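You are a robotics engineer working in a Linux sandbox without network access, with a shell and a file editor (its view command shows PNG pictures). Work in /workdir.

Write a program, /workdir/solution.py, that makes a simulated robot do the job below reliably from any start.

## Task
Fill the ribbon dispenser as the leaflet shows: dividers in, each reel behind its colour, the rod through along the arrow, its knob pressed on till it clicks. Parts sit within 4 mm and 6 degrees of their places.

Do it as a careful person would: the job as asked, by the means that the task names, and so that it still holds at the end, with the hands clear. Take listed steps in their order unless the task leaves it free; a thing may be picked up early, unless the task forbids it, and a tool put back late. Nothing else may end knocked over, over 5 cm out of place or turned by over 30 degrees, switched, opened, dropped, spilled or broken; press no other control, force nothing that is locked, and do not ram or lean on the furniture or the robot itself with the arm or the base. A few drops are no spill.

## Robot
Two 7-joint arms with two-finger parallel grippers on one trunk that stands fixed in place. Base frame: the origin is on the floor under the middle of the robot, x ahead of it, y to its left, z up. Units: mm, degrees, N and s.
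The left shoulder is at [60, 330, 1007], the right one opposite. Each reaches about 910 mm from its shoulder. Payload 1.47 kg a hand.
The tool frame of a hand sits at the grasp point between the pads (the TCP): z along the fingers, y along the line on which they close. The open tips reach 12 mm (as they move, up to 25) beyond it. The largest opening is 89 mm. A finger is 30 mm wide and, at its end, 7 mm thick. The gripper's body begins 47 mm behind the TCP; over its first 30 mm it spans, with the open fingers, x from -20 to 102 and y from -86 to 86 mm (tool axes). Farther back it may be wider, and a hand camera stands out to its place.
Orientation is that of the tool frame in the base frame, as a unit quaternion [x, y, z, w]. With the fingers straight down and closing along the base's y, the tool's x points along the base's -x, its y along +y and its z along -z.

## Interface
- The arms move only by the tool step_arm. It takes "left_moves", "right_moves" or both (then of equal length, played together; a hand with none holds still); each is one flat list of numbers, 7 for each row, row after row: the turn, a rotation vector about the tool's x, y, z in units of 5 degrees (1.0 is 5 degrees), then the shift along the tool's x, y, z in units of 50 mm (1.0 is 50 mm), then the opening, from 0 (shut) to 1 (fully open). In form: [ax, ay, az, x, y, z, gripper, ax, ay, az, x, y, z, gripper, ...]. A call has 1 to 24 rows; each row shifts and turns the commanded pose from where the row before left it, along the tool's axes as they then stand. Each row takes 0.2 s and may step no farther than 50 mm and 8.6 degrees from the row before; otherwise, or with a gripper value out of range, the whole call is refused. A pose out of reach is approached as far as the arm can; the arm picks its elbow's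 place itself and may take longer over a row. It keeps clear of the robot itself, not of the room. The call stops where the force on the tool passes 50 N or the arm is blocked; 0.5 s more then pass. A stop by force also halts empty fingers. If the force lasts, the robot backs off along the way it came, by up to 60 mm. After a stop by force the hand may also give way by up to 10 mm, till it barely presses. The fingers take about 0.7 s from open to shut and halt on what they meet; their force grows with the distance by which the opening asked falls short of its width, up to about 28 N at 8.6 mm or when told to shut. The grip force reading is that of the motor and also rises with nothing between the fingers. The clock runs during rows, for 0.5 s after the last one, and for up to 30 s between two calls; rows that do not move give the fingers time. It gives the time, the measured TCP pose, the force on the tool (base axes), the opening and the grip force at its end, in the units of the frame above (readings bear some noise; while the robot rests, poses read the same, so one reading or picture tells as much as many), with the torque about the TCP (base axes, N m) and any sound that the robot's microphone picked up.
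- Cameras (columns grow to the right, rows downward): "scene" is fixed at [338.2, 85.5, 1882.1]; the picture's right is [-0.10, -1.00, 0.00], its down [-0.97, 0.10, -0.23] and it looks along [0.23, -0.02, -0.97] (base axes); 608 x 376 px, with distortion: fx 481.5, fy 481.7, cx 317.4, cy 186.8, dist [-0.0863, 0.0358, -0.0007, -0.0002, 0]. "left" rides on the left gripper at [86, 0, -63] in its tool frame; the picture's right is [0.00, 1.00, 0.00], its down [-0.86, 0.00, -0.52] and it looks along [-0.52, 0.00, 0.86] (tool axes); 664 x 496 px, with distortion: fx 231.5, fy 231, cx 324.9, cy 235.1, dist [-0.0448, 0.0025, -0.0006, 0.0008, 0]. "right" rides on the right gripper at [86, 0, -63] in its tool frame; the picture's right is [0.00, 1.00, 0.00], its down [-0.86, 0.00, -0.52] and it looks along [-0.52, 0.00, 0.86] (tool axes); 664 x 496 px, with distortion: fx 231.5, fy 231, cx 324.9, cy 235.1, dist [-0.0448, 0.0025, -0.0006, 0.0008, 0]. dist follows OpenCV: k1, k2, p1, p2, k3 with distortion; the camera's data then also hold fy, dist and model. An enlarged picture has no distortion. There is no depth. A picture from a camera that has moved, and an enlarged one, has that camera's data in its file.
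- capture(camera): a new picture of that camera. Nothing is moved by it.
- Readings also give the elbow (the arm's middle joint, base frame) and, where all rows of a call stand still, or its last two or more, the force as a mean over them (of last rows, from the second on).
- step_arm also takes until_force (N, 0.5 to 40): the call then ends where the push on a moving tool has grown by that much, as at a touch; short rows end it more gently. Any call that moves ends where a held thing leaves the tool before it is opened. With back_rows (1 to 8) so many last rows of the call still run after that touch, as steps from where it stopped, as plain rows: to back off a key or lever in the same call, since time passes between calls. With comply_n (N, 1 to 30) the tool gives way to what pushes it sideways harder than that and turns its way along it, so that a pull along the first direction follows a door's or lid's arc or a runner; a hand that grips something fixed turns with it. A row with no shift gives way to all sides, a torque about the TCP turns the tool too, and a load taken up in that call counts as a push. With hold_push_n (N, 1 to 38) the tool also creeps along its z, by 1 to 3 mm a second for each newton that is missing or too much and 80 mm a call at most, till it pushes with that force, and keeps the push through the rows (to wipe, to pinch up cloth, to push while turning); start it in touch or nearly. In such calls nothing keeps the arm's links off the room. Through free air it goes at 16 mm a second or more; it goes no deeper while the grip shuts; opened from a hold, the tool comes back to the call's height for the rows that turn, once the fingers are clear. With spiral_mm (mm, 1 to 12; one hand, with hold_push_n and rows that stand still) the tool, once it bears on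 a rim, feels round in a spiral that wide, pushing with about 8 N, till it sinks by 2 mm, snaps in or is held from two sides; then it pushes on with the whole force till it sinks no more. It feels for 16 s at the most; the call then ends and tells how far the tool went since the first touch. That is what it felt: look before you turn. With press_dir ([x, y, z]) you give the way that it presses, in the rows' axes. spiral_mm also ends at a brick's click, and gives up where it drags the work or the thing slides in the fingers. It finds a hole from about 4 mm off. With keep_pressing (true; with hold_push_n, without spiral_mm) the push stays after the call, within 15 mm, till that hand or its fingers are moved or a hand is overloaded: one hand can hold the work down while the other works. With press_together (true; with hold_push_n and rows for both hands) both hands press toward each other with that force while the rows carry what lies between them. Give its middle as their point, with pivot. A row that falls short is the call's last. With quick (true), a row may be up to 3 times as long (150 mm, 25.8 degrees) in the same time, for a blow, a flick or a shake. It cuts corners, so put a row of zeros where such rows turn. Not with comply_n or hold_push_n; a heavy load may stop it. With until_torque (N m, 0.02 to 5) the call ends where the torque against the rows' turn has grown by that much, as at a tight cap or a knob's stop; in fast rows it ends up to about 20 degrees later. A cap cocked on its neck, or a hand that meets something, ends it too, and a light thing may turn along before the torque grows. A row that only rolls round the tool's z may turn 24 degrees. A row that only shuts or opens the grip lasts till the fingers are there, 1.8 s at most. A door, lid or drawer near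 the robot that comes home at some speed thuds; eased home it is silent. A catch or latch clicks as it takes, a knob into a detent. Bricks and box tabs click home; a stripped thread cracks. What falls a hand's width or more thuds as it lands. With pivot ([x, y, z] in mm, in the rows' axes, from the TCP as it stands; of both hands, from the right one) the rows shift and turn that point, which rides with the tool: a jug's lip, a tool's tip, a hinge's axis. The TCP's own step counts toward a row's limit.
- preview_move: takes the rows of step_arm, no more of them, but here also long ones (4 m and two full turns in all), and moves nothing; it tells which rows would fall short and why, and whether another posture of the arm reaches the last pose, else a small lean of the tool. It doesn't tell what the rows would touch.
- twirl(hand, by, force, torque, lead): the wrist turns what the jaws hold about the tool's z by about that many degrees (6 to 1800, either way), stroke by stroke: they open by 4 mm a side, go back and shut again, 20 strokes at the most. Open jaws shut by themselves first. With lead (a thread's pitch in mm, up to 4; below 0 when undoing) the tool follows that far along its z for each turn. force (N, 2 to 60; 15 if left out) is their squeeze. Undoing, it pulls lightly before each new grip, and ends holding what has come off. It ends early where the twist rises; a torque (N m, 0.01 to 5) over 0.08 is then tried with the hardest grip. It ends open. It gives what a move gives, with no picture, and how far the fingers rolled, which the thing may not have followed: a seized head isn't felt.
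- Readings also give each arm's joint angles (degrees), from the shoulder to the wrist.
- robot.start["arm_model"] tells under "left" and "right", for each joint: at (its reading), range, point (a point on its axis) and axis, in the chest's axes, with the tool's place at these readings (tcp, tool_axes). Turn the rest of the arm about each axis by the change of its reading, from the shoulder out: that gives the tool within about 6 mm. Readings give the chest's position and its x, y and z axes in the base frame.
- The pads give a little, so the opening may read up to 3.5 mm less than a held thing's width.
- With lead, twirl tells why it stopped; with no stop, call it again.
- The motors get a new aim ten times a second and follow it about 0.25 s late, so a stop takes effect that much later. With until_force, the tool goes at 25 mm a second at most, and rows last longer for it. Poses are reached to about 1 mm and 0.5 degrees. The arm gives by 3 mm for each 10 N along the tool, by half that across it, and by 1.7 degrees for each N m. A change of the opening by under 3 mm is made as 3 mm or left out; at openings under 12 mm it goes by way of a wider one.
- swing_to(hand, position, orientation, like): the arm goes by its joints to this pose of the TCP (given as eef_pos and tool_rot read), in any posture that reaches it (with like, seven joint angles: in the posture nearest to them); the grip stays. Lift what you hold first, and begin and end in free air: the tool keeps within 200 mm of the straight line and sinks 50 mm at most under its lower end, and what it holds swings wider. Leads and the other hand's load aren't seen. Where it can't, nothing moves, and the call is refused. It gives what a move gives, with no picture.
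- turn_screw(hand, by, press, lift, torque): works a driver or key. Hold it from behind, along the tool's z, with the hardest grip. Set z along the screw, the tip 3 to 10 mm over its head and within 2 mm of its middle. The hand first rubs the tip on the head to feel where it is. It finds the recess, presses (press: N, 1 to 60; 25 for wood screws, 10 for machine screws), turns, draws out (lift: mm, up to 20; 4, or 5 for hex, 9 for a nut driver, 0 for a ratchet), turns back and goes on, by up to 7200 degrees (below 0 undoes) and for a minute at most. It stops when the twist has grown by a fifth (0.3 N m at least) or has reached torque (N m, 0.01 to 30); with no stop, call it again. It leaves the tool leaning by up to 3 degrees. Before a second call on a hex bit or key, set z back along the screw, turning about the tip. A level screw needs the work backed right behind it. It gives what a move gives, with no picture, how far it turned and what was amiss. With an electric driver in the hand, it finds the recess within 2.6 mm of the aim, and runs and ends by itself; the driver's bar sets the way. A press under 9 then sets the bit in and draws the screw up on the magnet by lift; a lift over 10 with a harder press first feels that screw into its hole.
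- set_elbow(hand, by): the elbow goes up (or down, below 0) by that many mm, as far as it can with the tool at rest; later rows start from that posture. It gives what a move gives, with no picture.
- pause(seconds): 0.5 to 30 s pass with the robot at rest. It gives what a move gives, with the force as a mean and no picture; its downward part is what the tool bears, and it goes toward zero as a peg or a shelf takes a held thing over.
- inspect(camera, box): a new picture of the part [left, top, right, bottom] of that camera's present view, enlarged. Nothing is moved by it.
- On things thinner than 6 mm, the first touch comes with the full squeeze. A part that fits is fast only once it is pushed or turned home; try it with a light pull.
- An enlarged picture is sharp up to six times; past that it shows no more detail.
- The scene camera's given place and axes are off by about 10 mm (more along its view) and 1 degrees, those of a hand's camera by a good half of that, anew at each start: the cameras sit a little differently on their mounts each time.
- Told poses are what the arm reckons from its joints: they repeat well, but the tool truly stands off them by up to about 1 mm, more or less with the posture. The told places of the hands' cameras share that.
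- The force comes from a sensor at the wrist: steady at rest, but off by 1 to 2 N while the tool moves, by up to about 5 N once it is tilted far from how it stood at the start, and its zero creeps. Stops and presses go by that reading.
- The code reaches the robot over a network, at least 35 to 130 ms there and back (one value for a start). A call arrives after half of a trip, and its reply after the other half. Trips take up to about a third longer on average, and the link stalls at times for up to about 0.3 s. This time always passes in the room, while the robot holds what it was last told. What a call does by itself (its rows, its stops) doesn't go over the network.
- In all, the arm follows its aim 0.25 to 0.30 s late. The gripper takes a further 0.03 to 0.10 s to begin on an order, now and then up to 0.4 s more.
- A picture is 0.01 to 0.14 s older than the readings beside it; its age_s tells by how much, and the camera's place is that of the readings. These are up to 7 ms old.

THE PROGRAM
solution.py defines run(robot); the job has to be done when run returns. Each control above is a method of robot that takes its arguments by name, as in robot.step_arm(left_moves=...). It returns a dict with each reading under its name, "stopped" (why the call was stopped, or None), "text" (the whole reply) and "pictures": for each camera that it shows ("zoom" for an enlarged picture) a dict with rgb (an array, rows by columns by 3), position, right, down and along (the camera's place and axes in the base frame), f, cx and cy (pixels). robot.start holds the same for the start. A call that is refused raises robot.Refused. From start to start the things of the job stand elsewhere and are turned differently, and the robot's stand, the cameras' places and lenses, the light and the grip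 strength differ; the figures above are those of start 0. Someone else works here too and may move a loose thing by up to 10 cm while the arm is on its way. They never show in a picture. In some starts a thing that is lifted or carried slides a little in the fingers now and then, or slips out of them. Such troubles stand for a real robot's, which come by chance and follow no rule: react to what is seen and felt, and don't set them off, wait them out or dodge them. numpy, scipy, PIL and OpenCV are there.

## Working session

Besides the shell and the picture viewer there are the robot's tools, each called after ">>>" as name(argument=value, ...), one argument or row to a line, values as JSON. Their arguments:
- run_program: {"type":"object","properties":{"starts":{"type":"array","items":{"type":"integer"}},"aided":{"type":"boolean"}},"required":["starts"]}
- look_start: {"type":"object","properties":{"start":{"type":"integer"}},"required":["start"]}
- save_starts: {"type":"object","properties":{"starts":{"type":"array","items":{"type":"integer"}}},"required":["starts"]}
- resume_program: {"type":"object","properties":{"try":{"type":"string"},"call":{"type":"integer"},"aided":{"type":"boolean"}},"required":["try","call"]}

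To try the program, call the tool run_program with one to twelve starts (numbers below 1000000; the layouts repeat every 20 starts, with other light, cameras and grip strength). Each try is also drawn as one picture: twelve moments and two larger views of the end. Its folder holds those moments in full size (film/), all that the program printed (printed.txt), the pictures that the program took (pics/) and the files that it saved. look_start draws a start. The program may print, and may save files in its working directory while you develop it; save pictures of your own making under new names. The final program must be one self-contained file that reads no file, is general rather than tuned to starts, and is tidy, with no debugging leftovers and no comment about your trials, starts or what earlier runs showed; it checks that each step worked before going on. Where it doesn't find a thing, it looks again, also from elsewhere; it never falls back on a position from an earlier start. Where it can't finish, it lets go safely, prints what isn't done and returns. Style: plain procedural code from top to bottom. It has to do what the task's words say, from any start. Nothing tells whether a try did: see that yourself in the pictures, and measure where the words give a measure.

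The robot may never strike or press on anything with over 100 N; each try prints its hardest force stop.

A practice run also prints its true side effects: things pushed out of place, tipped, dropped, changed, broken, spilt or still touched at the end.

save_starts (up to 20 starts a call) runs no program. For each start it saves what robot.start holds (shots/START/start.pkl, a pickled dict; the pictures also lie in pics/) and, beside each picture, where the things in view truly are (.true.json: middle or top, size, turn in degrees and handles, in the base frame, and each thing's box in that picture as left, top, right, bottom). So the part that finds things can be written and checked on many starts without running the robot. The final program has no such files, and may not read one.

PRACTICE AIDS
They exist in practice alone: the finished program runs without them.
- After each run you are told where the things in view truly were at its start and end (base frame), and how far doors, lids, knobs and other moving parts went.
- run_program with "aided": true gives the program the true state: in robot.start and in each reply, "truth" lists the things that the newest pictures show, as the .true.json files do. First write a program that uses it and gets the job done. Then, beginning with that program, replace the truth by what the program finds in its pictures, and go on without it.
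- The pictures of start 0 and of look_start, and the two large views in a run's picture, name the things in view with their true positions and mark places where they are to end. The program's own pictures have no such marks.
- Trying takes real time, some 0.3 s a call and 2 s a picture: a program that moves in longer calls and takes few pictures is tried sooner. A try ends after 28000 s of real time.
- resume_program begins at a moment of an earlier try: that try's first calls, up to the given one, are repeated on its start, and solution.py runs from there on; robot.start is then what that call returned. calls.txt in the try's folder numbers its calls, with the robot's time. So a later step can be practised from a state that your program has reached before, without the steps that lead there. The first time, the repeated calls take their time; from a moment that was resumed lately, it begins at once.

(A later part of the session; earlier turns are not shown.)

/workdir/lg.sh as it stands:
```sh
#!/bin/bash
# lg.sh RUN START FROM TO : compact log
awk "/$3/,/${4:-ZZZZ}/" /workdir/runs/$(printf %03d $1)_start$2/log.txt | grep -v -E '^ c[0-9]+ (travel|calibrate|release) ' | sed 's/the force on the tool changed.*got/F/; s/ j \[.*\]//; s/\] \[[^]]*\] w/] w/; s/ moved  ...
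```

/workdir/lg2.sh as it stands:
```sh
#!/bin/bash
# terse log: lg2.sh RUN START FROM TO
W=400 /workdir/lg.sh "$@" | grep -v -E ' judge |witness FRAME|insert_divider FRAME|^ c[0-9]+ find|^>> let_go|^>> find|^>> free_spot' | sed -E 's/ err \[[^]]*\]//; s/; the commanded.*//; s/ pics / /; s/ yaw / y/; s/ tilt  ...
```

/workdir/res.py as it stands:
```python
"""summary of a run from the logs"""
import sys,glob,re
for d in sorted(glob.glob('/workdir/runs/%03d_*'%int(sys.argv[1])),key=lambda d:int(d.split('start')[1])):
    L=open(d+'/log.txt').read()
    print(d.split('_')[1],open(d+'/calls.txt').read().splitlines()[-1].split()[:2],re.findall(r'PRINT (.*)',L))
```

>>> run_program(
  starts=[1006,1005,1056,225,1021,1031],
  aided=true,
)

```text
start 1006: the program ran to its end; ended at 1009 s after 597 calls; force stops 0; side effects: none; picture: runs/051_start1006/film.png
truly, at the start (base frame, mm): dispenser frame middle [566.0, -27.0, 768.0], turned 117.0 degrees; ribbon divider middle [637.0, 376.0, 768.0], turned -90.0 degrees; ribbon divider middle [637.0, 328.0, 768.0], turned -90.0 degrees; ribbon divider middle [637.0, 280.0, 768.0], turned -90.0 degrees; ribbon divider middle [637.0, 232.0, 768.0], turned -90.0 degrees; ribbon divider middle [637.0, 184.0, 768.0], turned -90.0 degrees; blue satin reel middle [620.0, -310.0, 771.0], turned -180.0 degrees; yellow satin reel middle [510.0, -385.0, 771.0], turned -180.0 degrees; red satin reel middle [510.0, -235.0, 771.0], turned 180.0 degrees; green satin reel middle [620.0, -235.0, 771.0], turned 180.0 degrees; purple satin reel middle [620.0, -385.0, 771.0], turned -180.0 degrees; orange satin reel middle [510.0, -310.0, 771.0], turned 180.0 degrees; ribbon rod middle [544.0, 280.0, 763.0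], turned 0.0 degrees; rod end knob middle [485.0, 240.0, 762.0], turned -82.0 degrees; pink parts tray middle [585.0, 280.0, 752.0], turned -90.0 degrees; white reel tray middle [580.0, -310.0, 746.0], turned -90.0 degrees
truly, at the end (base frame, mm): dispenser frame middle [595.0, -6.0, 768.0], turned -90.0 degrees; ribbon divider middle [595.0, 33.0, 773.0], turned -90.0 degrees; ribbon divider middle [595.0, 71.0, 773.0], turned -90.0 degrees; ribbon divider middle [595.0, -6.0, 773.0], turned -90.0 degrees; ribbon divider middle [594.0, -82.0, 773.0], turned -90.0 degrees; ribbon divider middle [594.0, -43.0, 773.0], turned -90.0 degrees; blue satin reel middle [594.0, 90.0, 776.0], turned -180.0 degrees; yellow satin reel middle [595.0, 52.0, 776.0], turned 0.0 degrees; red satin reel middle [595.0, 14.0, 776.0], turned 0.0 degrees; green satin reel middle [595.0, -25.0, 776.0], turned 0.0 degrees; purple satin reel middle [594.0, -63.0, 776.0], turned 0.0 degrees; orange satin reel middle [595.0, -100.0, 776.0], turned 0.0 degrees; ribbon rod middle [594.0, -3.0, 775.0], turned 0.0 degrees; rod end knob middle [594.0, -136.0, 775.0], turned 0.0 degrees; white reel tray middle [580.0, -310.0, 746.0], turned -90.0 degrees; pink parts tray middle [585.0, 280.0, 752.0], turned -90.0 degrees
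Trouble: the frame is not where it was.
The dispenser is filled.

start 1005: the program ran to its end; ended at 887 s after 533 calls; force stops 0; side effects: none; picture: runs/051_start1005/film.png
truly, at the start (base frame, mm): dispenser frame middle [461.0, -109.0, 768.0], turned -173.0 degrees; ribbon divider middle [537.0, 276.0, 768.0], turned -90.0 degrees; ribbon divider middle [537.0, 228.0, 768.0], turned -90.0 degrees; ribbon divider middle [537.0, 180.0, 768.0], turned -90.0 degrees; ribbon divider middle [537.0, 132.0, 768.0], turned -90.0 degrees; ribbon divider middle [537.0, 84.0, 768.0], turned -90.0 degrees; blue satin reel middle [510.0, -401.0, 771.0], turned 176.0 degrees; yellow satin reel middle [395.0, -468.0, 771.0], turned 176.0 degrees; red satin reel middle [405.0, -318.0, 771.0], turned 176.0 degrees; green satin reel middle [515.0, -326.0, 771.0], turned 176.0 degrees; purple satin reel middle [505.0, -475.0, 771.0], turned 176.0 degrees; orange satin reel middle [400.0, -393.0, 771.0], turned 176.0 degrees; ribbon rod middle [444.0, 180.0, 763.0], turned 0.0 degrees; rod end knob middle [385.0, 140.0, 762.0], turned -82.0 degrees; white reel tray middle [470.0, -398.0, 746.0], turned -94.0 degrees; pink parts tray middle [485.0, 180.0, 752.0], turned -90.0 degrees
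truly, at the end (base frame, mm): dispenser frame middle [495.0, -107.0, 768.0], turned -90.0 degrees; ribbon divider middle [495.0, -68.0, 773.0], turned -90.0 degrees; ribbon divider middle [496.0, -30.0, 773.0], turned -90.0 degrees; ribbon divider middle [495.0, -183.0, 773.0], turned -90.0 degrees; ribbon divider middle [496.0, -144.0, 773.0], turned -90.0 degrees; ribbon divider middle [495.0, -107.0, 773.0], turned -90.0 degrees; blue satin reel middle [496.0, -12.0, 776.0], turned 180.0 degrees; yellow satin reel middle [495.0, -49.0, 776.0], turned 180.0 degrees; red satin reel middle [495.0, -87.0, 776.0], turned 0.0 degrees; green satin reel middle [496.0, -126.0, 776.0], turned 0.0 degrees; purple satin reel middle [495.0, -163.0, 776.0], turned 0.0 degrees; orange satin reel middle [496.0, -201.0, 776.0], turned 0.0 degrees; ribbon rod middle [495.0, -104.0, 775.0], turned 0.0 degrees; rod end knob middle [495.0, -237.0, 775.0], turned 0.0 degrees; white reel tray middle [470.0, -398.0, 746.0], turned -94.0 degrees; pink parts tray middle [485.0, 180.0, 752.0], turned -90.0 degrees
The dispenser is filled.

start 1056: the program ran to its end; ended at 1086 s after 654 calls; force stops 0; side effects: none; picture: runs/051_start1056/film.png
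truly, at the start (base frame, mm): dispenser frame middle [691.0, -50.0, 768.0], turned 150.0 degrees; ribbon divider middle [737.0, 326.0, 768.0], turned -90.0 degrees; ribbon divider middle [737.0, 278.0, 768.0], turned -90.0 degrees; ribbon divider middle [737.0, 230.0, 768.0], turned -90.0 degrees; ribbon divider middle [737.0, 182.0, 768.0], turned -90.0 degrees; ribbon divider middle [737.0, 134.0, 768.0], turned -90.0 degrees; blue satin reel middle [706.0, -353.0, 771.0], turned -180.0 degrees; yellow satin reel middle [597.0, -429.0, 771.0], turned -180.0 degrees; red satin reel middle [596.0, -279.0, 771.0], turned -180.0 degrees; green satin reel middle [706.0, -278.0, 771.0], turned -180.0 degrees; purple satin reel middle [707.0, -428.0, 771.0], turned -180.0 degrees; orange satin reel middle [596.0, -354.0, 771.0], turned -180.0 degrees; ribbon rod middle [644.0, 230.0, 763.0], turned 0.0 degrees; rod end knob middle [585.0, 190.0, 762.0], turned -82.0 degrees; white reel tray middle [666.0, -353.0, 746.0], turned -90.0 degrees
truly, at the end (base frame, mm): dispenser frame middle [590.0, -54.0, 768.0], turned -90.0 degrees; ribbon divider middle [589.0, -54.0, 773.0], turned -90.0 degrees; ribbon divider middle [589.0, 22.0, 773.0], turned -90.0 degrees; ribbon divider middle [589.0, -16.0, 773.0], turned -90.0 degrees; ribbon divider middle [590.0, -92.0, 773.0], turned -90.0 degrees; ribbon divider middle [590.0, -130.0, 773.0], turned -90.0 degrees; blue satin reel middle [589.0, 39.0, 776.0], turned 0.0 degrees; yellow satin reel middle [590.0, 2.0, 776.0], turned 1.0 degrees; red satin reel middle [589.0, -36.0, 776.0], turned 0.0 degrees; green satin reel middle [590.0, -74.0, 776.0], turned 0.0 degrees; purple satin reel middle [590.0, -112.0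, 776.0], turned 0.0 degrees; orange satin reel middle [590.0, -150.0, 776.0], turned 0.0 degrees; ribbon rod middle [589.0, -52.0, 775.0], turned 0.0 degrees; rod end knob middle [590.0, -184.0, 775.0], turned -180.0 degrees; white reel tray middle [667.0, -353.0, 746.0], turned -90.0 degrees; pink parts tray middle [685.0, 230.0, 752.0], turned -90.0 degrees
Trouble: the knob is not where it was.
The dispenser is filled.

start 225: the program ran to its end; ended at 1183 s after 687 calls; force stops 0; side effects: none; picture: runs/051_start225/film.png
truly, at the start (base frame, mm): dispenser frame middle [461.0, -109.0, 768.0], turned -173.0 degrees; ribbon divider middle [537.0, 276.0, 768.0], turned -90.0 degrees; ribbon divider middle [537.0, 228.0, 768.0], turned -90.0 degrees; ribbon divider middle [537.0, 180.0, 768.0], turned -90.0 degrees; ribbon divider middle [537.0, 132.0, 768.0], turned -90.0 degrees; ribbon divider middle [537.0, 84.0, 768.0], turned -90.0 degrees; blue satin reel middle [510.0, -401.0, 771.0], turned 176.0 degrees; yellow satin reel middle [395.0, -468.0, 771.0], turned 176.0 degrees; red satin reel middle [405.0, -318.0, 771.0], turned 176.0 degrees; green satin reel middle [515.0, -326.0, 771.0], turned 176.0 degrees; purple satin reel middle [505.0, -475.0, 771.0], turned 176.0 degrees; orange satin reel middle [400.0, -393.0, 771.0], turned 176.0 degrees; ribbon rod middle [444.0, 180.0, 763.0], turned 0.0 degrees; rod end knob middle [385.0, 140.0, 762.0], turned -82.0 degrees; pink parts tray middle [485.0, 180.0, 752.0], turned -90.0 degrees; white reel tray middle [470.0, -398.0, 746.0], turned -94.0 degrees
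truly, at the end (base frame, mm): dispenser frame middle [497.0, -104.0, 768.0], turned -89.0 degrees; ribbon divider middle [496.0, -66.0, 773.0], turned -89.0 degrees; ribbon divider middle [495.0, -29.0, 773.0], turned -89.0 degrees; ribbon divider middle [496.0, -104.0, 773.0], turned -89.0 degrees; ribbon divider middle [497.0, -180.0, 773.0], turned -89.0 degrees; ribbon divider middle [497.0, -142.0, 773.0], turned 91.0 degrees; blue satin reel middle [495.0, -8.0, 776.0], turned 1.0 degrees; yellow satin reel middle [497.0, -47.0, 776.0], turned -179.0 degrees; red satin reel middle [496.0, -84.0, 776.0], turned 1.0 degrees; green satin reel middle [497.0, -123.0, 776.0], turned 1.0 degrees; purple satin reel middle [498.0, -161.0, 776.0], turned 1.0 degrees; orange satin reel middle [499.0, -199.0, 776.0], turned 1.0 degrees; ribbon rod middle [496.0, -101.0, 775.0], turned 1.0 degrees; rod end knob middle [498.0, -234.0, 775.0], turned 1.0 degrees; white reel tray middle [469.0, -398.0, 746.0], turned -94.0 degrees; pink parts tray middle [485.0, 180.0, 752.0], turned -90.0 degrees
Trouble: the divider 2 slipped out.
The dispenser is filled.

start 1021: the program ran to its end; ended at 910 s after 547 calls; force stops 0; side effects: none; picture: runs/051_start1021/film.png
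truly, at the start (base frame, mm): dispenser frame middle [464.0, 3.0, 768.0], turned -168.0 degrees; ribbon divider middle [537.0, 326.0, 768.0], turned -90.0 degrees; ribbon divider middle [537.0, 278.0, 768.0], turned -90.0 degrees; ribbon divider middle [537.0, 230.0, 768.0], turned -90.0 degrees; ribbon divider middle [537.0, 182.0, 768.0], turned -90.0 degrees; ribbon divider middle [537.0, 134.0, 768.0], turned -90.0 degrees; blue satin reel middle [507.0, -342.0, 771.0], turned 178.0 degrees; yellow satin reel middle [394.0, -413.0, 771.0], turned 178.0 degrees; red satin reel middle [399.0, -264.0, 771.0], turned 178.0 degrees; green satin reel middle [509.0, -267.0, 771.0], turned 178.0 degrees; purple satin reel middle [504.0, -417.0, 771.0], turned 178.0 degrees; orange satin reel middle [397.0, -339.0, 771.0], turned 178.0 degrees; ribbon rod middle [444.0, 230.0, 763.0], turned 0.0 degrees; rod end knob middle [385.0, 190.0, 762.0], turned -82.0 degrees; white reel tray middle [467.0, -341.0, 746.0], turned -92.0 degrees; pink parts tray middle [485.0, 230.0, 752.0], turned -90.0 degrees
truly, at the end (base frame, mm): dispenser frame middle [495.0, -52.0, 768.0], turned -90.0 degrees; ribbon divider middle [494.0, -14.0, 773.0], turned -90.0 degrees; ribbon divider middle [494.0, 25.0, 773.0], turned -89.0 degrees; ribbon divider middle [494.0, -90.0, 773.0], turned -89.0 degrees; ribbon divider middle [494.0, -127.0, 773.0], turned -90.0 degrees; ribbon divider middle [494.0, -52.0, 773.0], turned -89.0 degrees; blue satin reel middle [495.0, 43.0, 776.0], turned -180.0 degrees; yellow satin reel middle [495.0, 5.0, 776.0], turned -180.0 degrees; red satin reel middle [494.0, -33.0, 776.0], turned 0.0 degrees; green satin reel middle [495.0, -71.0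, 776.0], turned 0.0 degrees; purple satin reel middle [495.0, -109.0, 776.0], turned 0.0 degrees; orange satin reel middle [494.0, -146.0, 776.0], turned 0.0 degrees; ribbon rod middle [494.0, -49.0, 775.0], turned 0.0 degrees; rod end knob middle [495.0, -182.0, 775.0], turned -180.0 degrees; white reel tray middle [467.0, -341.0, 746.0], turned -92.0 degrees; pink parts tray middle [485.0, 230.0, 752.0], turned -90.0 degrees
The dispenser is filled.

start 1031: the program ran to its end; ended at 961 s after 556 calls; force stops 0; side effects: none; picture: runs/051_start1031/film.png
truly, at the start (base frame, mm): dispenser frame middle [509.0, -53.0, 768.0], turned 50.0 degrees; ribbon divider middle [637.0, 326.0, 768.0], turned -90.0 degrees; ribbon divider middle [637.0, 278.0, 768.0], turned -90.0 degrees; ribbon divider middle [637.0, 230.0, 768.0], turned -90.0 degrees; ribbon divider middle [637.0, 182.0, 768.0], turned -90.0 degrees; ribbon divider middle [637.0, 134.0, 768.0], turned -90.0 degrees; blue satin reel middle [634.0, -337.0, 771.0], turned 180.0 degrees; yellow satin reel middle [524.0, -412.0, 771.0], turned 180.0 degrees; red satin reel middle [525.0, -262.0, 771.0], turned 180.0 degrees; green satin reel middle [635.0, -262.0, 771.0], turned 180.0 degrees; purple satin reel middle [634.0, -412.0, 771.0], turned 180.0 degrees; orange satin reel middle [524.0, -337.0, 771.0], turned 180.0 degrees; ribbon rod middle [544.0, 230.0, 763.0], turned 0.0 degrees; rod end knob middle [485.0, 190.0, 762.0], turned -82.0 degrees; pink parts tray middle [585.0, 230.0, 752.0], turned -90.0 degrees; white reel tray middle [594.0, -337.0, 746.0], turned -90.0 degrees
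truly, at the end (base frame, mm): dispenser frame middle [593.0, -42.0, 768.0], turned -89.0 degrees; ribbon divider middle [592.0, -4.0, 773.0], turned -89.0 degrees; ribbon divider middle [592.0, 35.0, 773.0], turned -89.0 degrees; ribbon divider middle [593.0, -79.0, 773.0], turned -89.0 degrees; ribbon divider middle [593.0, -117.0, 773.0], turned -89.0 degrees; ribbon divider middle [592.0, -41.0, 773.0], turned -89.0 degrees; blue satin reel middle [591.0, 55.0, 776.0], turned -179.0 degrees; yellow satin reel middle [592.0, 16.0, 776.0], turned -179.0 degrees; red satin reel middle [592.0, -22.0, 776.0], turned 1.0 degrees; green satin reel middle [593.0, -61.0, 776.0], turned 0.0 degrees; purple satin reel middle [593.0, -98.0, 776.0], turned 0.0 degrees; orange satin reel middle [593.0, -137.0, 776.0], turned 1.0 degrees; ribbon rod middle [592.0, -39.0, 775.0], turned 0.0 degrees; rod end knob middle [593.0, -172.0, 775.0], turned -180.0 degrees; white reel tray middle [595.0, -337.0, 746.0], turned -90.0 degrees; pink parts tray middle [585.0, 230.0, 752.0], turned -90.0 degrees
The dispenser is filled.
```

```bash
cd /workdir; python res.py 51; for s in 1006 1005 1056 225 1021 1031; do echo == $s; W=150 ./lg2.sh 51 $s '>> hold_frame' '<< check' | grep -v '^>>' | head -22; done
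```

```text
start225 ['687', '1183.1'] ['Trouble: the divider 2 slipped out.', 'The dispenser is filled.']
start1005 ['533', '887.1'] ['The dispenser is filled.']
start1006 ['597', '1008.7'] ['Trouble: the frame is not where it was.', 'The dispenser is filled.']
start1021 ['547', '910.2'] ['The dispenser is filled.']
start1031 ['556', '961.3'] ['The dispenser is filled.']
start1056 ['654', '1085.5'] ['Trouble: the knob is not where it was.', 'The dispenser is filled.']
== 1006
 ! call 526 stopped in row 5 (right hand): F []
 c526 hold_frame r: [ 596. -141.2 821.2] h-0 w 0 F [1.1, -0.5, 0.4] STOP
 c527 hold_frame r: [ 597.1 -140.9 821.1] h-0 w 0 F [-2.3, -2.2, 12.5] 
 c528 start_rod l: [596.6 363. 789.7] h89 w 21.8 F [0.4, -0.2, -0.7] 
 c530 start_rod l: [597.3 152.2 789.8] h89 w 21.8 F [0.3, -0.7, -0.3] 
 c536 insert_rod l: [596.9 248.8 790.3] h90 w 0 F [0.6, -0.6, -0.2] 
 c537 insert_rod l: [596.3 135.2 790.3] h90 w 0 F [0.1, -0.3, -0.4] 
 c538 insert_rod l: [596.9 129. 789.9] h90 w 0 F [0.9, 3.2, -0.6] 
 c539 insert_rod l: [596.6 135.4 860.1] h90 w 0 F [0.1, -0.5, -0.4] 
 TRUE 546 rod [597, -22, 775] 0 90 was [596. 257. 775.]
<< check 12 0.91/0.4 0.93/0.5 0.97/0.2 0.74/0.8 0.76/0.5 0.92/1.4 0.69/0.7 0.80/0.8 0.76/1.1 0.73/1.2 0.64/0.3 0.83/0.6
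== 1005
 ! call 462 stopped in row 6 (right hand): F []
 c462 hold_frame r: [ 495.7 -241.5 820. ] h0 w 0 F [-1.4, -0.4, 0.9] STOP
 c463 hold_frame r: [ 495.7 -241.5 819.9] h0 w 0 F [-4.2, -0.8, 11.8] 
 c464 start_rod l: [493.3 263.6 792. ] h90 w 21.6 F [-0.2, 0.1, 0.7] 
 c466 start_rod l: [495.2 53.2 792.1] h90 w 21.6 F [-0.3, 0.2, 0.9] 
 c472 insert_rod l: [493.8 148.8 790.5] h90 w 0 F [0, 0, 1.1] 
 c473 insert_rod l: [493.9 34.9 791.1] h90 w 0 F [-0.2, -0.6, 0.5] 
 ! call 474 stopped in row 7 (left hand): F []
 c474 insert_rod l: [495.1 28.5 791.2] h90 w 0 F [-0.4, 0.6, 0.9] STOP
 c475 insert_rod l: [495.4 38.4 860.6] h90 w 0 F [-0.2, -0.5, 1.2] 
 TRUE 482 rod [496, -123, 775] 0 90 was [495. 158. 777.]
<< check 12 0.88/0.6 0.92/0.2 0.92/0.3 0.76/0.5 0.69/0.3 0.92/1.8 0.75/1 0.70/0.7 0.74/1.3 0.69/0.6 0.62/0.4 0.89/0.2
== 1056
 ! call 552 stopped in row 6 (right hand): F []
 c552 hold_frame r: [ 591.6 -191.7 820.4] h0 w 0 F [0, 0.1, 0.7] STOP
 c553 hold_frame r: [ 592.5 -191.3 820.4] h0 w 0 F [-4.3, -0.7, 13] 
 c554 start_rod l: [589.9 315. 792.8] h90 w 21.6 F [-0.4, 0.3, -0.5] 
 c556 start_rod l: [591.4 105.1 792. ] h90 w 21.6 F [-0.3, -0.1, -0.6] 
 c562 insert_rod l: [589.8 199.3 790.7] h90 w 0 F [-0.2, 0.2, -0.1] 
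 c563 insert_rod l: [589.7 85. 790.4] h90 w 0 F [-0.2, -0.1, -0.5] 
 c564 insert_rod l: [591.3 79.8 790.4] h90 w 0 F [-1, 4.8, 0.8] STOP
 c565 insert_rod l: [591. 86.1 860.5] h90 w 0 F [-0.2, 0, -0.2] STOP
 TRUE 572 rod [592, -71, 775] 0 90 was [590. 208. 776.]
<< check 12 0.56/0.5 0.91/0.5 0.85/0.6 0.61/0.5 0.54/0.1 0.85/2.4 0.52/0.8 0.74/1.3 0.71/1.4 0.81/1.7 0.77/1 0.83/0.4
== 225
 ! call 613 stopped in row 6 (right hand): F []
 c613 hold_frame r: [ 497.1 -236. 819.6] h0 w 0 F [0.6, 0.1, 1] STOP
 c614 hold_frame r: [ 497.5 -236. 819.5] h0 w 0 F [-4, -1.3, 12.4] 
 c615 start_rod l: [494.2 271. 793.2] h90 w 21.6 F [0.1, 0, 0.9] 
 c617 start_rod l: [494.6 60. 791.1] h90 w 21.6 F [0.1, -0.1, 0.5] 
 c623 insert_rod l: [494.7 154.7 790.4] h90 w 0 F [0, -0.1, 1.5] 
 c624 insert_rod l: [495.6 40.3 789.8] h90 w 0 F [0.1, 0, 0.8] 
 ! call 625 stopped in row 7 (left hand): F []
 c625 insert_rod l: [495.4 35.5 789.8] h90 w 0 F [0.1, 0.1, 0.7] STOP
 c626 insert_rod l: [496. 44.8 860. ] h90 w 0 F [0.1, -0.2, 1.3] 
 TRUE 633 rod [497, -116, 775] 1 90 was [495. 164. 777.]
<< check 12 0.97/0.3 0.93/0.4 0.88/0.4 0.78/0.2 0.64/0.3 0.91/0.8 0.69/1.1 0.84/1 0.66/1 0.61/0.8 0.25/2.1 0.83/0.3
== 1021
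 ! call 477 stopped in row 6 (right hand): F []
 c477 hold_frame r: [ 494. -182.8 820.1] h-0 w 0 F [-0.8, -0.1, 1] STOP
 c478 hold_frame r: [ 495. -182.5 820. ] h0 w 0 F [-4.3, -1.2, 11.9] 
 c479 start_rod l: [494.3 323.2 793.2] h90 w 21.6 F [-0.1, 0.3, 0.1] 
 c481 start_rod l: [493.4 112.4 792.9] h90 w 21.6 F [0.3, 0.3, 0.6] 
 c487 insert_rod l: [494.5 208.5 791.3] h90 w 0 F [-0.2, 0, 0.5] 
 c488 insert_rod l: [494.3 93.7 790.7] h90 w 0 F [0, 0.3, 0.6] 
 c489 insert_rod l: [494.5 87.8 791. ] h90 w 0 F [-1, 5.4, 2] 
 c490 insert_rod l: [494.3 94.4 861.5] h90 w 0 F [-0.2, 0.1, 0.4] 
 TRUE 497 rod [495, -63, 775] 0 90 was [494. 216. 776.]
<< check 12 0.86/0.8 0.91/0.7 0.94/0.6 0.76/0.4 0.75/0.3 0.91/1.9 0.75/0.8 0.81/1.4 0.75/1.1 0.72/1.6 0.55/0.7 0.73/0.7
== 1031
 ! call 485 stopped in row 6 (right hand): F []
 c485 hold_frame r: [ 594.1 -180.6 819.6] h0 w 0 F [-0.2, 0, 0.2] STOP
 c486 hold_frame r: [ 594.2 -180.6 819.5] h0 w 0 F [-4.8, -0.8, 11.8] 
 c487 start_rod l: [592. 325. 792.1] h90 w 21.6 F [-0.1, -0.4, 0.8] 
 c489 start_rod l: [591.5 114.6 790.5] h90 w 21.6 F [-0.1, 0.2, 0.7] 
 c495 insert_rod l: [592.8 209.9 789.1] h90 w 0 F [-0.4, -0.4, 1.1] 
 c496 insert_rod l: [592.5 95.6 788.5] h90 w 0 F [0.2, -0.1, 0.8] 
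 c497 insert_rod l: [593.6 91.4 789.2] h90 w 0 F [-1.5, 5.4, 2] STOP
 c498 insert_rod l: [592.9 97.7 859.5] h90 w 0 F [-0.3, -0.2, 0.6] STOP
 TRUE 505 rod [594, -60, 775] 0 90 was [592. 219. 776.]
<< check 12 0.80/0.3 0.91/0.3 0.92/0.4 0.76/0.4 0.87/0.2 0.92/1.6 0.83/1 0.80/1 0.72/1 0.75/0.9 0.65/0.8 0.82/0.2
```

```bash
cd /workdir; ls runs/051_start1006 runs/039_start220; cat res.py; cat inject_off.json; W=170 ./lg2.sh 51 1006 '>> workplace' '<< check' | head -50
```

```text
runs/039_start220:
calls.txt
film
film.png
pics
printed.txt
solution.py

runs/051_start1006:
calls.txt
film
film.png
log.txt
ov
pics
printed.txt
solution.py
"""summary of a run from the logs"""
import sys,glob,re
for d in sorted(glob.glob('/workdir/runs/%03d_*'%int(sys.argv[1])),key=lambda d:int(d.split('start')[1])):
    L=open(d+'/log.txt').read()
    print(d.split('_')[1],open(d+'/calls.txt').read().splitlines()[-1].split()[:2],re.findall(r'PRINT (.*)',L))
{"seed":1,"divider":0.4,"lift":0,"carry":1,"end":0.65,"max":2,"stop":"insert_reel"}
>> workplace
>> survey
<< [('front', 389), ('back', 773), ('wall', 636), ('end', -691)]
<< workplace [594 -22 776|0 0 -90]
 c70 move_frame r: [565.6 -25.8 824.3] h117 w 88.7 F [0, 0, 0] 
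 TRUE 71 dispenser frame [477, 0, 768] 117 0 was [566. -27. 768.]
 fit12 locate_frame:move_frame FRAME [71] q0.05 [568.4 -26.3 776.9|-0.1 -0.2 119.3] vs [ 91.4 -26.2 0.9] y117 t0
 fit13 locate_frame:move_frame FRAME [71] q0.05 [568.4 -26.3 776.9|-0.1 -0.2 119.3] vs [ 91.4 -26.2 0.9] y117 t0
PRINT Trouble: the frame is not where it was.
>> survey
<< [('front', 389), ('back', 772), ('wall', 636), ('end', -691)]
 fit14 recognise ROD [90] q0.99 [544.3 397.6 762.4|0 0 -90] vs [ 0.3 -0.9 -0.7] y0 t90
 fit15 recognise ROD [90, 92] q0.94 [544.4 397.9 761.7|0 -0.2 -90] vs [ 0.4 -0.6 -0.8] y0 t90
<< find [544.4 397.9 761.7|0 -0.2 -90]
 fit16 recognise FRAME [96] q1.09 [476.4 -0 776.8|0 0 117] vs [-0.6 -0. 0.8] y117 t0
 fit17 recognise FRAME [96, 98] q1.00 [476.5 0.1 776.7|0.2 0.1 117] vs [-0.5 0. 0.7] y117 t0
<< find [476.5 0.1 776.7|0.2 0.1 117]
>> read_label
<< read_label None
>> move_frame
>> workplace
>> survey
<< [('front', 389), ('back', 772), ('wall', 632), ('end', -691)]
<< workplace [594.4 -24 776|0 0 -90]
 c123 move_frame l: [477. -0.1 823.4] h117 w 88.7 F [0, -0.2, -0.3] 
 c125 move_frame l: [476.8 0.3 768.4] h117 w 88.7 F [0.4, -0.4, -0.1] 
 c126 move_frame l: [476.9 0.2 768.5] h117 w 74.1 F [0.8, -0.7, 0.3] 
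 c128 move_frame l: [594.4 -23.9 787. ] h-90 w 74.1 F [0.3, -0.4, -2.6] 
 c129 move_frame l: [594.3 -24.1 768.5] h-90 w 74.1 F [0.2, -1.1, -0.5] 
>> read_label
 TRUE 137 dispenser frame [594, -24, 768] -90 0 was [477. 0. 768.]
 fit22 locate_frame:read_label FRAME [137] q0.71 [594.1 -23.9 775.9|-0.2 0 -90.2] vs [ 0.1 0.1 -0.1] y-90 t0
 fit23 locate_frame:read_label FRAME [137] q0.71 [594.1 -23.9 775.9|-0.2 0 -90.2] vs [ 0.1 0.1 -0.1] y-90 t0
<< read_label (['blue', 'yellow', 'red', 'green', 'purple', 'orange'], np.float32(1))
>> insert_divider divider 1
 fit25 recognise DIV [147] q1.09 [636.6 232.1 770.8|0 0 90.1] vs [-0.4 0.1 -0.2] y-90 t0
 fit26 recognise DIV [147, 149] q1.09 [636.5 232 770.2|-0 -0.1 90] vs [-0.5 -0. -0.8] y-90 t0
<< find [636.5 232 770.2|-0 -0.1 90]
>> take left divider 1
 fit27 review DIV [152] q0.96 [636.8 232.2 770.9|0 0.1 -89.8] vs [-0.2 0.2 -0.1] y-90 t0
 c153 take l: [630.9 231.8 827.5] h0 w 27.5 F [-0.1, -0.6, 0.3] 
 c154 take l: [630.8 232.1 787.6] h0 w 27.5 F [0.5, -1.1, 0.4] 
 c155 take l: [630.8 232. 787.6] h0 w 4.1 F [0.6, -0.9, 0.6] 
 c156 carry l: [631.1 231.8 873.3] h0 w 4.1 F [0, -0.7, 0.5] 
 c158 carry l: [ 587.4 -100.8 873.1] h-0 w 4.1 F [0.4, -1, 0.4] 
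 TRUE 159 divider [593, -101, 853] -90 0 was [637. 184. 768.]
 c160 carry l: [ 588.8 -100.2 872.8] h-0 w 4.1 F [0.2, -0.8, 0.3] 
 c163 insert_divider l: [ 588.2 -100. 820.4] h-0 w 4.1 F [0.1, -0.7, 0.4] 
 TRUE 164 divider [594, -100, 801] -90 0 was [ 593. -101. 853.]
 fit33 regard DIV [167] q1.00 [594.4 -100.1 804.1|-0.2 0.4 -90.3] vs [ 0.4 -0.1 0.1] y-90 t0
```

```bash
cd /workdir; echo '{"seed":3,"divider":0.15,"reel":0.12,"knob":0.5,"rod":0.25,"lift":1,"carry":1,"end":0.5,"max":1}' > inject.json
```

```text
(no output)
```

>>> run_program(
  starts=[1008,1013,1065,1000,229,1017],
  aided=true,
)

```text
start 1008: the program ran to its end; ended at 1257 s after 736 calls; force stops 0; side effects: none; picture: runs/052_start1008/film.png
truly, at the start (base frame, mm): dispenser frame middle [574.0, -89.0, 768.0], turned -10.0 degrees; ribbon divider middle [687.0, 326.0, 768.0], turned -90.0 degrees; ribbon divider middle [687.0, 278.0, 768.0], turned -90.0 degrees; ribbon divider middle [687.0, 230.0, 768.0], turned -90.0 degrees; ribbon divider middle [687.0, 182.0, 768.0], turned -90.0 degrees; ribbon divider middle [687.0, 134.0, 768.0], turned -90.0 degrees; blue satin reel middle [674.0, -339.0, 771.0], turned -180.0 degrees; yellow satin reel middle [564.0, -414.0, 771.0], turned -180.0 degrees; red satin reel middle [564.0, -264.0, 771.0], turned -180.0 degrees; green satin reel middle [674.0, -264.0, 771.0], turned -180.0 degrees; purple satin reel middle [674.0, -414.0, 771.0], turned -180.0 degrees; orange satin reel middle [564.0, -339.0, 771.0], turned -180.0 degrees; ribbon rod middle [594.0, 230.0, 763.0], turned 0.0 degrees; rod end knob middle [535.0, 190.0, 762.0], turned -82.0 degrees; white reel tray middle [634.0, -339.0, 746.0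], turned -90.0 degrees
truly, at the end (base frame, mm): dispenser frame middle [539.0, -45.0, 768.0], turned -90.0 degrees; ribbon divider middle [539.0, 32.0, 773.0], turned -90.0 degrees; ribbon divider middle [539.0, -7.0, 773.0], turned -90.0 degrees; ribbon divider middle [539.0, -44.0, 773.0], turned -90.0 degrees; ribbon divider middle [538.0, -120.0, 773.0], turned -90.0 degrees; ribbon divider middle [539.0, -82.0, 773.0], turned -90.0 degrees; blue satin reel middle [539.0, 50.0, 776.0], turned 180.0 degrees; yellow satin reel middle [538.0, 12.0, 776.0], turned -180.0 degrees; red satin reel middle [538.0, -25.0, 776.0], turned -180.0 degrees; green satin reel middle [538.0, -64.0, 776.0], turned -180.0 degrees; purple satin reel middle [538.0, -102.0, 776.0], turned 0.0 degrees; orange satin reel middle [538.0, -140.0, 776.0], turned 0.0 degrees; ribbon rod middle [538.0, -42.0, 775.0], turned -180.0 degrees; rod end knob middle [538.0, -175.0, 775.0], turned 0.0 degrees; white reel tray middle [634.0, -339.0, 746.0], turned -90.0 degrees; pink parts tray middle [629.0, 222.0, 752.0], turned -93.0 degrees
(injected drop: divider)
Trouble: the divider 5 slipped out.
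(injected drop: reel)
Trouble: the blue reel slipped out.
(injected drop: knob)
Trouble: the knob slipped out.
(injected drop: rod)
Trouble: the rod slipped out.
Trouble: the fingers met something beside the knob.
The dispenser is filled.

start 1013: the program ran to its end; ended at 1215 s after 693 calls; force stops 0; side effects: none; picture: runs/052_start1013/film.png
truly, at the start (base frame, mm): dispenser frame middle [513.0, -79.0, 768.0], turned -40.0 degrees; ribbon divider middle [637.0, 326.0, 768.0], turned -90.0 degrees; ribbon divider middle [637.0, 278.0, 768.0], turned -90.0 degrees; ribbon divider middle [637.0, 230.0, 768.0], turned -90.0 degrees; ribbon divider middle [637.0, 182.0, 768.0], turned -90.0 degrees; ribbon divider middle [637.0, 134.0, 768.0], turned -90.0 degrees; blue satin reel middle [616.0, -354.0, 771.0], turned 176.0 degrees; yellow satin reel middle [501.0, -421.0, 771.0], turned 176.0 degrees; red satin reel middle [511.0, -272.0, 771.0], turned 176.0 degrees; green satin reel middle [621.0, -279.0, 771.0], turned 176.0 degrees; purple satin reel middle [611.0, -429.0, 771.0], turned 176.0 degrees; orange satin reel middle [506.0, -347.0, 771.0], turned 176.0 degrees; ribbon rod middle [544.0, 230.0, 763.0], turned 0.0 degrees; rod end knob middle [485.0, 190.0, 762.0], turned -82.0 degrees; pink parts tray middle [585.0, 230.0, 752.0], turned -90.0 degrees; white reel tray middle [576.0, -351.0, 746.0], turned -94.0 degrees
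truly, at the end (base frame, mm): dispenser frame middle [594.0, -50.0, 768.0], turned -89.0 degrees; ribbon divider middle [593.0, -12.0, 773.0], turned -89.0 degrees; ribbon divider middle [593.0, 26.0, 773.0], turned -89.0 degrees; ribbon divider middle [594.0, -50.0, 773.0], turned -89.0 degrees; ribbon divider middle [595.0, -126.0, 773.0], turned -89.0 degrees; ribbon divider middle [595.0, -88.0, 773.0], turned -89.0 degrees; blue satin reel middle [594.0, 44.0, 776.0], turned 0.0 degrees; yellow satin reel middle [593.0, 7.0, 776.0], turned 0.0 degrees; red satin reel middle [593.0, -31.0, 776.0], turned 1.0 degrees; green satin reel middle [594.0, -69.0, 776.0], turned 1.0 degrees; purple satin reel middle [595.0, -107.0, 776.0], turned 1.0 degrees; orange satin reel middle [594.0, -145.0, 776.0], turned -179.0 degrees; ribbon rod middle [594.0, -47.0, 775.0], turned 1.0 degrees; rod end knob middle [595.0, -180.0, 775.0], turned -180.0 degrees; white reel tray middle [580.0, -355.0, 746.0], turned -92.0 degrees; pink parts tray middle [585.0, 230.0, 752.0], turned -90.0 degrees
(injected drop: divider)
Trouble: the divider 1 slipped out.
(injected drop: reel)
Trouble: the orange reel slipped out.
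(injected drop: knob)
Trouble: the knob slipped out.
The dispenser is filled.

start 1065: the program ran to its end; ended at 1137 s after 644 calls; force stops 0; side effects: none; picture: runs/052_start1065/film.png
truly, at the start (base frame, mm): dispenser frame middle [461.0, -109.0, 768.0], turned -173.0 degrees; ribbon divider middle [537.0, 276.0, 768.0], turned -90.0 degrees; ribbon divider middle [537.0, 228.0, 768.0], turned -90.0 degrees; ribbon divider middle [537.0, 180.0, 768.0], turned -90.0 degrees; ribbon divider middle [537.0, 132.0, 768.0], turned -90.0 degrees; ribbon divider middle [537.0, 84.0, 768.0], turned -90.0 degrees; blue satin reel middle [510.0, -401.0, 771.0], turned 176.0 degrees; yellow satin reel middle [395.0, -468.0, 771.0], turned 176.0 degrees; red satin reel middle [405.0, -318.0, 771.0], turned 176.0 degrees; green satin reel middle [515.0, -326.0, 771.0], turned 176.0 degrees; purple satin reel middle [505.0, -475.0, 771.0], turned 176.0 degrees; orange satin reel middle [400.0, -393.0, 771.0], turned 176.0 degrees; ribbon rod middle [444.0, 180.0, 763.0], turned 0.0 degrees; rod end knob middle [385.0, 140.0, 762.0], turned -82.0 degrees; pink parts tray middle [485.0, 180.0, 752.0], turned -90.0 degrees; white reel tray middle [470.0, -398.0, 746.0], turned -94.0 degrees
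truly, at the end (base frame, mm): dispenser frame middle [493.0, -104.0, 768.0], turned -89.0 degrees; ribbon divider middle [492.0, -28.0, 773.0], turned -89.0 degrees; ribbon divider middle [492.0, -66.0, 773.0], turned 92.0 degrees; ribbon divider middle [493.0, -104.0, 773.0], turned -89.0 degrees; ribbon divider middle [494.0, -180.0, 773.0], turned -89.0 degrees; ribbon divider middle [493.0, -141.0, 773.0], turned -89.0 degrees; blue satin reel middle [495.0, -8.0, 776.0], turned -179.0 degrees; yellow satin reel middle [492.0, -46.0, 776.0], turned -179.0 degrees; red satin reel middle [493.0, -85.0, 776.0], turned -179.0 degrees; green satin reel middle [492.0, -122.0, 776.0], turned 1.0 degrees; purple satin reel middle [494.0, -161.0, 776.0], turned 1.0 degrees; orange satin reel middle [494.0, -199.0, 776.0], turned 1.0 degrees; ribbon rod middle [492.0, -101.0, 775.0], turned 1.0 degrees; rod end knob middle [494.0, -234.0, 775.0], turned -179.0 degrees; white reel tray middle [469.0, -398.0, 746.0], turned -94.0 degrees; pink parts tray middle [485.0, 182.0, 752.0], turned -90.0 degrees
(injected drop: divider)
Trouble: the divider 4 slipped out.
(injected drop: knob)
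Trouble: the knob slipped out.
The dispenser is filled.

start 1000: the program ran to its end; ended at 2083 s after 1254 calls; force stops 0; side effects: none; picture: runs/052_start1000/film.png
truly, at the start (base frame, mm): dispenser frame middle [581.0, -10.0, 768.0], turned 153.0 degrees; ribbon divider middle [687.0, 426.0, 768.0], turned -90.0 degrees; ribbon divider middle [687.0, 378.0, 768.0], turned -90.0 degrees; ribbon divider middle [687.0, 330.0, 768.0], turned -90.0 degrees; ribbon divider middle [687.0, 282.0, 768.0], turned -90.0 degrees; ribbon divider middle [687.0, 234.0, 768.0], turned -90.0 degrees; blue satin reel middle [670.0, -260.0, 771.0], turned -180.0 degrees; yellow satin reel middle [560.0, -335.0, 771.0], turned -180.0 degrees; red satin reel middle [560.0, -185.0, 771.0], turned 180.0 degrees; green satin reel middle [670.0, -185.0, 771.0], turned 180.0 degrees; purple satin reel middle [670.0, -335.0, 771.0], turned -180.0 degrees; orange satin reel middle [560.0, -260.0, 771.0], turned 180.0 degrees; ribbon rod middle [594.0, 330.0, 763.0], turned 0.0 degrees; rod end knob middle [535.0, 290.0, 762.0], turned -82.0 degrees; white reel tray middle [630.0, -260.0, 746.0], turned -90.0 degrees; pink parts tray middle [635.0, 330.0, 752.0], turned -90.0 degrees
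truly, at the end (base frame, mm): dispenser frame middle [540.0, 24.0, 768.0], turned -92.0 degrees; ribbon divider middle [541.0, 62.0, 773.0], turned -92.0 degrees; ribbon divider middle [540.0, 24.0, 773.0], turned 88.0 degrees; ribbon divider middle [542.0, 100.0, 773.0], turned -92.0 degrees; ribbon divider middle [538.0, -52.0, 773.0], turned -92.0 degrees; ribbon divider middle [539.0, -14.0, 773.0], turned -92.0 degrees; blue satin reel middle [543.0, 119.0, 776.0], turned 178.0 degrees; yellow satin reel middle [542.0, 82.0, 776.0], turned 180.0 degrees; red satin reel middle [541.0, 43.0, 776.0], turned -2.0 degrees; green satin reel middle [540.0, 6.0, 776.0], turned 180.0 degrees; purple satin reel middle [538.0, -33.0, 776.0], turned 178.0 degrees; orange satin reel middle [537.0, -71.0, 776.0], turned 179.0 degrees; ribbon rod middle [560.0, 307.0, 757.0], turned 177.0 degrees; rod end knob middle [661.0, -17.0, 751.0], turned -64.0 degrees; pink parts tray middle [635.0, 330.0, 752.0], turned -90.0 degrees; white reel tray middle [630.0, -260.0, 746.0], turned -90.0 degrees
(injected drop: divider)
Trouble: the divider 5 slipped out.
Trouble: the divider 5 slipped out.
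Trouble: the divider 5 did not get to its place.
Trouble: the divider 3 does not go into its slot.
(injected drop: reel)
Trouble: the red reel slipped out.
(injected drop: knob)
Trouble: the knob slipped out.
(injected drop: rod)
Trouble: the rod slipped out.
Trouble: the fingers met something beside the rod.
Trouble: the fingers met something beside the rod.
Trouble: the fingers met something beside the rod.
Trouble: the fingers met something beside the rod.
Trouble: the fingers met something beside the rod.
Trouble: the fingers met something beside the rod.
Trouble: the fingers met something beside the rod.
Trouble: the fingers met something beside the rod.
Trouble: the fingers met something beside the rod.
Trouble: the rod lies where no hand can take it.
Trouble: the rod lies where no hand can take it.
Trouble: the rod lies where no hand can take it.
Trouble: the rod lies where no hand can take it.
Trouble: the rod lies where no hand can take it.
Trouble: the rod lies where no hand can take it.
Trouble: the rod lies where no hand can take it.
Trouble: the rod lies where no hand can take it.
Trouble: the rod lies where no hand can take it.
Stopped: the rod does not go into its place. Not done: rod, knob.

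start 229: the program ran to its end; ended at 1336 s after 785 calls; force stops 0; side effects: none; picture: runs/052_start229/film.png
truly, at the start (base frame, mm): dispenser frame middle [488.0, -119.0, 768.0], turned -76.0 degrees; ribbon divider middle [539.0, 276.0, 768.0], turned -91.0 degrees; ribbon divider middle [538.0, 228.0, 768.0], turned -91.0 degrees; ribbon divider middle [537.0, 180.0, 768.0], turned -91.0 degrees; ribbon divider middle [536.0, 132.0, 768.0], turned -91.0 degrees; ribbon divider middle [535.0, 84.0, 768.0], turned -91.0 degrees; blue satin reel middle [508.0, -399.0, 771.0], turned -178.0 degrees; yellow satin reel middle [400.0, -477.0, 771.0], turned -178.0 degrees; red satin reel middle [396.0, -327.0, 771.0], turned -178.0 degrees; green satin reel middle [506.0, -324.0, 771.0], turned -178.0 degrees; purple satin reel middle [510.0, -474.0, 771.0], turned -178.0 degrees; orange satin reel middle [398.0, -402.0, 771.0], turned -178.0 degrees; ribbon rod middle [444.0, 181.0, 763.0], turned -1.0 degrees; rod end knob middle [384.0, 143.0, 762.0], turned -83.0 degrees; pink parts tray middle [485.0, 181.0, 752.0], turned -91.0 degrees; white reel tray middle [468.0, -400.0, 746.0], turned -88.0 degrees
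truly, at the end (base frame, mm): dispenser frame middle [497.0, -106.0, 768.0], turned -90.0 degrees; ribbon divider middle [498.0, -68.0, 773.0], turned -90.0 degrees; ribbon divider middle [497.0, -106.0, 773.0], turned -90.0 degrees; ribbon divider middle [498.0, -30.0, 773.0], turned -90.0 degrees; ribbon divider middle [497.0, -182.0, 773.0], turned -90.0 degrees; ribbon divider middle [497.0, -144.0, 773.0], turned -90.0 degrees; blue satin reel middle [498.0, -10.0, 776.0], turned 180.0 degrees; yellow satin reel middle [498.0, -49.0, 776.0], turned 179.0 degrees; red satin reel middle [498.0, -87.0, 776.0], turned 0.0 degrees; green satin reel middle [497.0, -126.0, 776.0], turned 0.0 degrees; purple satin reel middle [497.0, -163.0, 776.0], turned 180.0 degrees; orange satin reel middle [496.0, -201.0, 776.0], turned 0.0 degrees; ribbon rod middle [496.0, -103.0, 775.0], turned 0.0 degrees; rod end knob middle [496.0, -236.0, 775.0], turned 180.0 degrees; white reel tray middle [469.0, -400.0, 746.0], turned -89.0 degrees; pink parts tray middle [485.0, 180.0, 752.0], turned -91.0 degrees
(injected drop: divider)
Trouble: the divider 3 slipped out.
(injected drop: reel)
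Trouble: the purple reel slipped out.
(injected drop: knob)
Trouble: the knob slipped out.
The dispenser is filled.

start 1017: the program ran to its end; ended at 1189 s after 661 calls; force stops 0; side effects: none; picture: runs/052_start1017/film.png
truly, at the start (base frame, mm): dispenser frame middle [640.0, -93.0, 768.0], turned 14.0 degrees; ribbon divider middle [687.0, 276.0, 768.0], turned -90.0 degrees; ribbon divider middle [687.0, 228.0, 768.0], turned -90.0 degrees; ribbon divider middle [687.0, 180.0, 768.0], turned -90.0 degrees; ribbon divider middle [687.0, 132.0, 768.0], turned -90.0 degrees; ribbon divider middle [687.0, 84.0, 768.0], turned -90.0 degrees; blue satin reel middle [679.0, -396.0, 771.0], turned 177.0 degrees; yellow satin reel middle [565.0, -466.0, 771.0], turned 177.0 degrees; red satin reel middle [573.0, -316.0, 771.0], turned 177.0 degrees; green satin reel middle [683.0, -321.0, 771.0], turned 177.0 degrees; purple satin reel middle [675.0, -471.0, 771.0], turned 177.0 degrees; orange satin reel middle [569.0, -391.0, 771.0], turned 177.0 degrees; ribbon rod middle [594.0, 180.0, 763.0], turned 0.0 degrees; rod end knob middle [535.0, 140.0, 762.0], turned -82.0 degrees; white reel tray middle [639.0, -394.0, 746.0], turned -93.0 degrees; pink parts tray middle [635.0, 180.0, 752.0], turned -90.0 degrees
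truly, at the end (base frame, mm): dispenser frame middle [539.0, -105.0, 768.0], turned -90.0 degrees; ribbon divider middle [539.0, -29.0, 773.0], turned -90.0 degrees; ribbon divider middle [539.0, -67.0, 773.0], turned -90.0 degrees; ribbon divider middle [539.0, -105.0, 773.0], turned -90.0 degrees; ribbon divider middle [539.0, -181.0, 773.0], turned -90.0 degrees; ribbon divider middle [539.0, -143.0, 773.0], turned -90.0 degrees; blue satin reel middle [537.0, -12.0, 776.0], turned 1.0 degrees; yellow satin reel middle [538.0, -49.0, 776.0], turned 0.0 degrees; red satin reel middle [539.0, -87.0, 776.0], turned 0.0 degrees; green satin reel middle [539.0, -124.0, 776.0], turned 0.0 degrees; purple satin reel middle [538.0, -163.0, 776.0], turned 0.0 degrees; orange satin reel middle [539.0, -200.0, 776.0], turned 0.0 degrees; ribbon rod middle [538.0, -103.0, 775.0], turned 0.0 degrees; rod end knob middle [539.0, -235.0, 775.0], turned 0.0 degrees; white reel tray middle [639.0, -394.0, 746.0], turned -93.0 degrees; pink parts tray middle [635.0, 180.0, 752.0], turned -90.0 degrees
(injected drop: divider)
Trouble: the divider 2 slipped out.
(injected drop: reel)
Trouble: the blue reel slipped out.
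(injected drop: knob)
Trouble: the knob slipped out.
(injected drop: rod)
Trouble: the rod slipped out.
The dispenser is filled.
```

```bash
cd /workdir; cat inject.json; W=175 ./lg2.sh 52 1000 'INJECT rod' 'ZZZ' | head -60
```

```text
{"seed":3,"divider":0.15,"reel":0.12,"knob":0.5,"rod":0.25,"lift":1,"carry":1,"end":0.5,"max":1}
INJECT rod carry 866
 ! call 866 injected ['heard: thud']
 c866 carry l: [553.7 430.6 839.9] h88 w 0 F [0.5, 0.3, 0.1] STOP
 c867 carry l: [553.7 430.6 839.9] h88 w 0 F [0.5, 0, -0.1] 
PRINT Trouble: the rod slipped out.
>> check left
 TRUE 874 rod [560, 307, 757] 177 90 was [594. 330. 763.]
<< check 11 0.87/0.6 0.91/0.7 0.66/0.7 0.77/0.6 0.71/0.4 0.89/1.3 0.75/1.1 0.81/0.8 0.66/0.8 0.77/0.8 0.69/0.6 0.00/0.6
>> insert_rod rod
>> clear_line knob
 fit202 recognise KNOB [878] q1.02 [660 -17.9 750|0 -0.1 26] vs [-1. -0.9 -1. ] y-64 t90
 fit203 recognise KNOB [878, 880] q1.06 [659.7 -17.7 750.9|0 -0.1 -153.9] vs [-1.3 -0.7 -0.1] y-64 t90
<< find [659.7 -17.7 750.9|0 -0.1 -153.9]
>> start_rod rod
 fit204 recognise ROD [884] q1.09 [566.3 424.3 753.2|0 -0.7 -93.2] vs [-0.3 -1. -2.2] y177 t90
 fit205 recognise ROD [884, 886] q1.06 [566.6 424.7 755.2|0 -0.4 -93.2] vs [-0.1 -0.6 -1. ] y177 t90
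<< find [566.6 424.7 755.2|0 -0.4 -93.2]
>> take left rod
 fit206 review ROD [889] q0.93 [566.8 424 754.8|-0 0.3 -93.2] vs [ 0.1 -1.3 -2.9] y177 t90
 c890 take l: [566.8 430.9 811. ] h87 w 34.9 F [0.3, 0.1, 0.1] 
 ! call 891 stopped in row 5 (left hand): F []
 c891 take l: [567.2 431. 788.6] h87 w 34.4 F [-0.2, 0, 1.7] STOP
PRINT Trouble: the fingers met something beside the rod.
>> check left
<< check 11 0.87/0.6 0.90/0.7 0.66/0.8 0.74/0.6 0.72/0.3 0.88/1.4 0.76/1.1 0.74/0.9 0.65/0.7 0.78/0.8 0.71/0.6 0.00/0.6
>> insert_rod rod
>> clear_line knob
 fit208 recognise KNOB [903] q1.03 [660.3 -18.1 749.8|0 -0.1 26.5] vs [-0.7 -1.1 -1.2] y-64 t90
 fit209 recognise KNOB [903, 905] q1.07 [659.8 -17.7 751.1|0 -0.2 -154.1] vs [-1.2 -0.7 0.1] y-64 t90
<< find [659.8 -17.7 751.1|0 -0.2 -154.1]
>> start_rod rod
 fit210 recognise ROD [909] q1.08 [565.5 424.5 753.8|0 -0.6 -93.2] vs [-1. -0.8 -1.9] y177 t90
 fit211 recognise ROD [909, 911] q1.06 [566.1 424.8 755.2|0 -0.4 -93.2] vs [-0.6 -0.5 -1. ] y177 t90
<< find [566.1 424.8 755.2|0 -0.4 -93.2]
>> take left rod
 fit212 review ROD [914] q0.93 [566.7 424.2 754.9|-0 0.3 -93.2] vs [ 0.1 -1.1 -2.7] y177 t90
 c915 take l: [567.8 430.8 810.8] h87 w 34.9 F [0.3, 0, 0.4] 
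 ! call 916 stopped in row 4 (left hand): F []
 c916 take l: [567.3 431.1 788.6] h87 w 34.9 F [0.2, 0.2, 0.9] STOP
PRINT Trouble: the fingers met something beside the rod.
>> check left
<< check 11 0.85/0.7 0.91/0.7 0.66/0.7 0.74/0.5 0.81/0.3 0.88/1.4 0.74/1 0.81/0.9 0.66/0.8 0.75/0.8 0.75/0.6 0.00/0.6
>> insert_rod rod
>> clear_line knob
 fit214 recognise KNOB [928] q1.10 [660.1 -18 751.6|-0 -0 -153.7] vs [-0.9 -1. 0.6] y-64 t90
 fit215 recognise KNOB [928, 930] q1.05 [660 -18 751|-0 -0.2 -154] vs [-1. -1. 0.] y-64 t90
<< find [660 -18 751|-0 -0.2 -154]
>> start_rod rod
 fit216 recognise ROD [934] q1.07 [565.8 423.8 753.8|0 -0.7 -93.2] vs [-0.8 -1.5 -1.8] y177 t90
 fit217 recognise ROD [934, 936] q1.06 [566.3 424.2 755.6|0 -0.3 -93.3] vs [-0.4 -1.1 -0.7] y177 t90
<< find [566.3 424.2 755.6|0 -0.3 -93.3]
>> take left rod
 fit218 review ROD [939] q0.94 [566.8 424.2 755.1|0 0.2 -93.3] vs [-0. -1.1 -2.4] y177 t90
 c940 take l: [567.3 431.1 811.1] h87 w 34.9 F [0.5, 0, 0.4] 
 ! call 941 stopped in row 5 (left hand): F []
 c941 take l: [567.6 431.4 788.7] h87 w 34.9 F [-0.1, -0.2, 1.4] STOP
PRINT Trouble: the fingers met something beside the rod.
>> check left
<< check 11 0.90/0.6 0.92/0.6 0.66/0.7 0.77/0.5 0.69/0.3 0.89/1.4 0.80/1.1 0.77/0.8 0.65/0.8 0.78/0.8 0.78/0.6 0.00/0.7
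>> insert_rod rod
```

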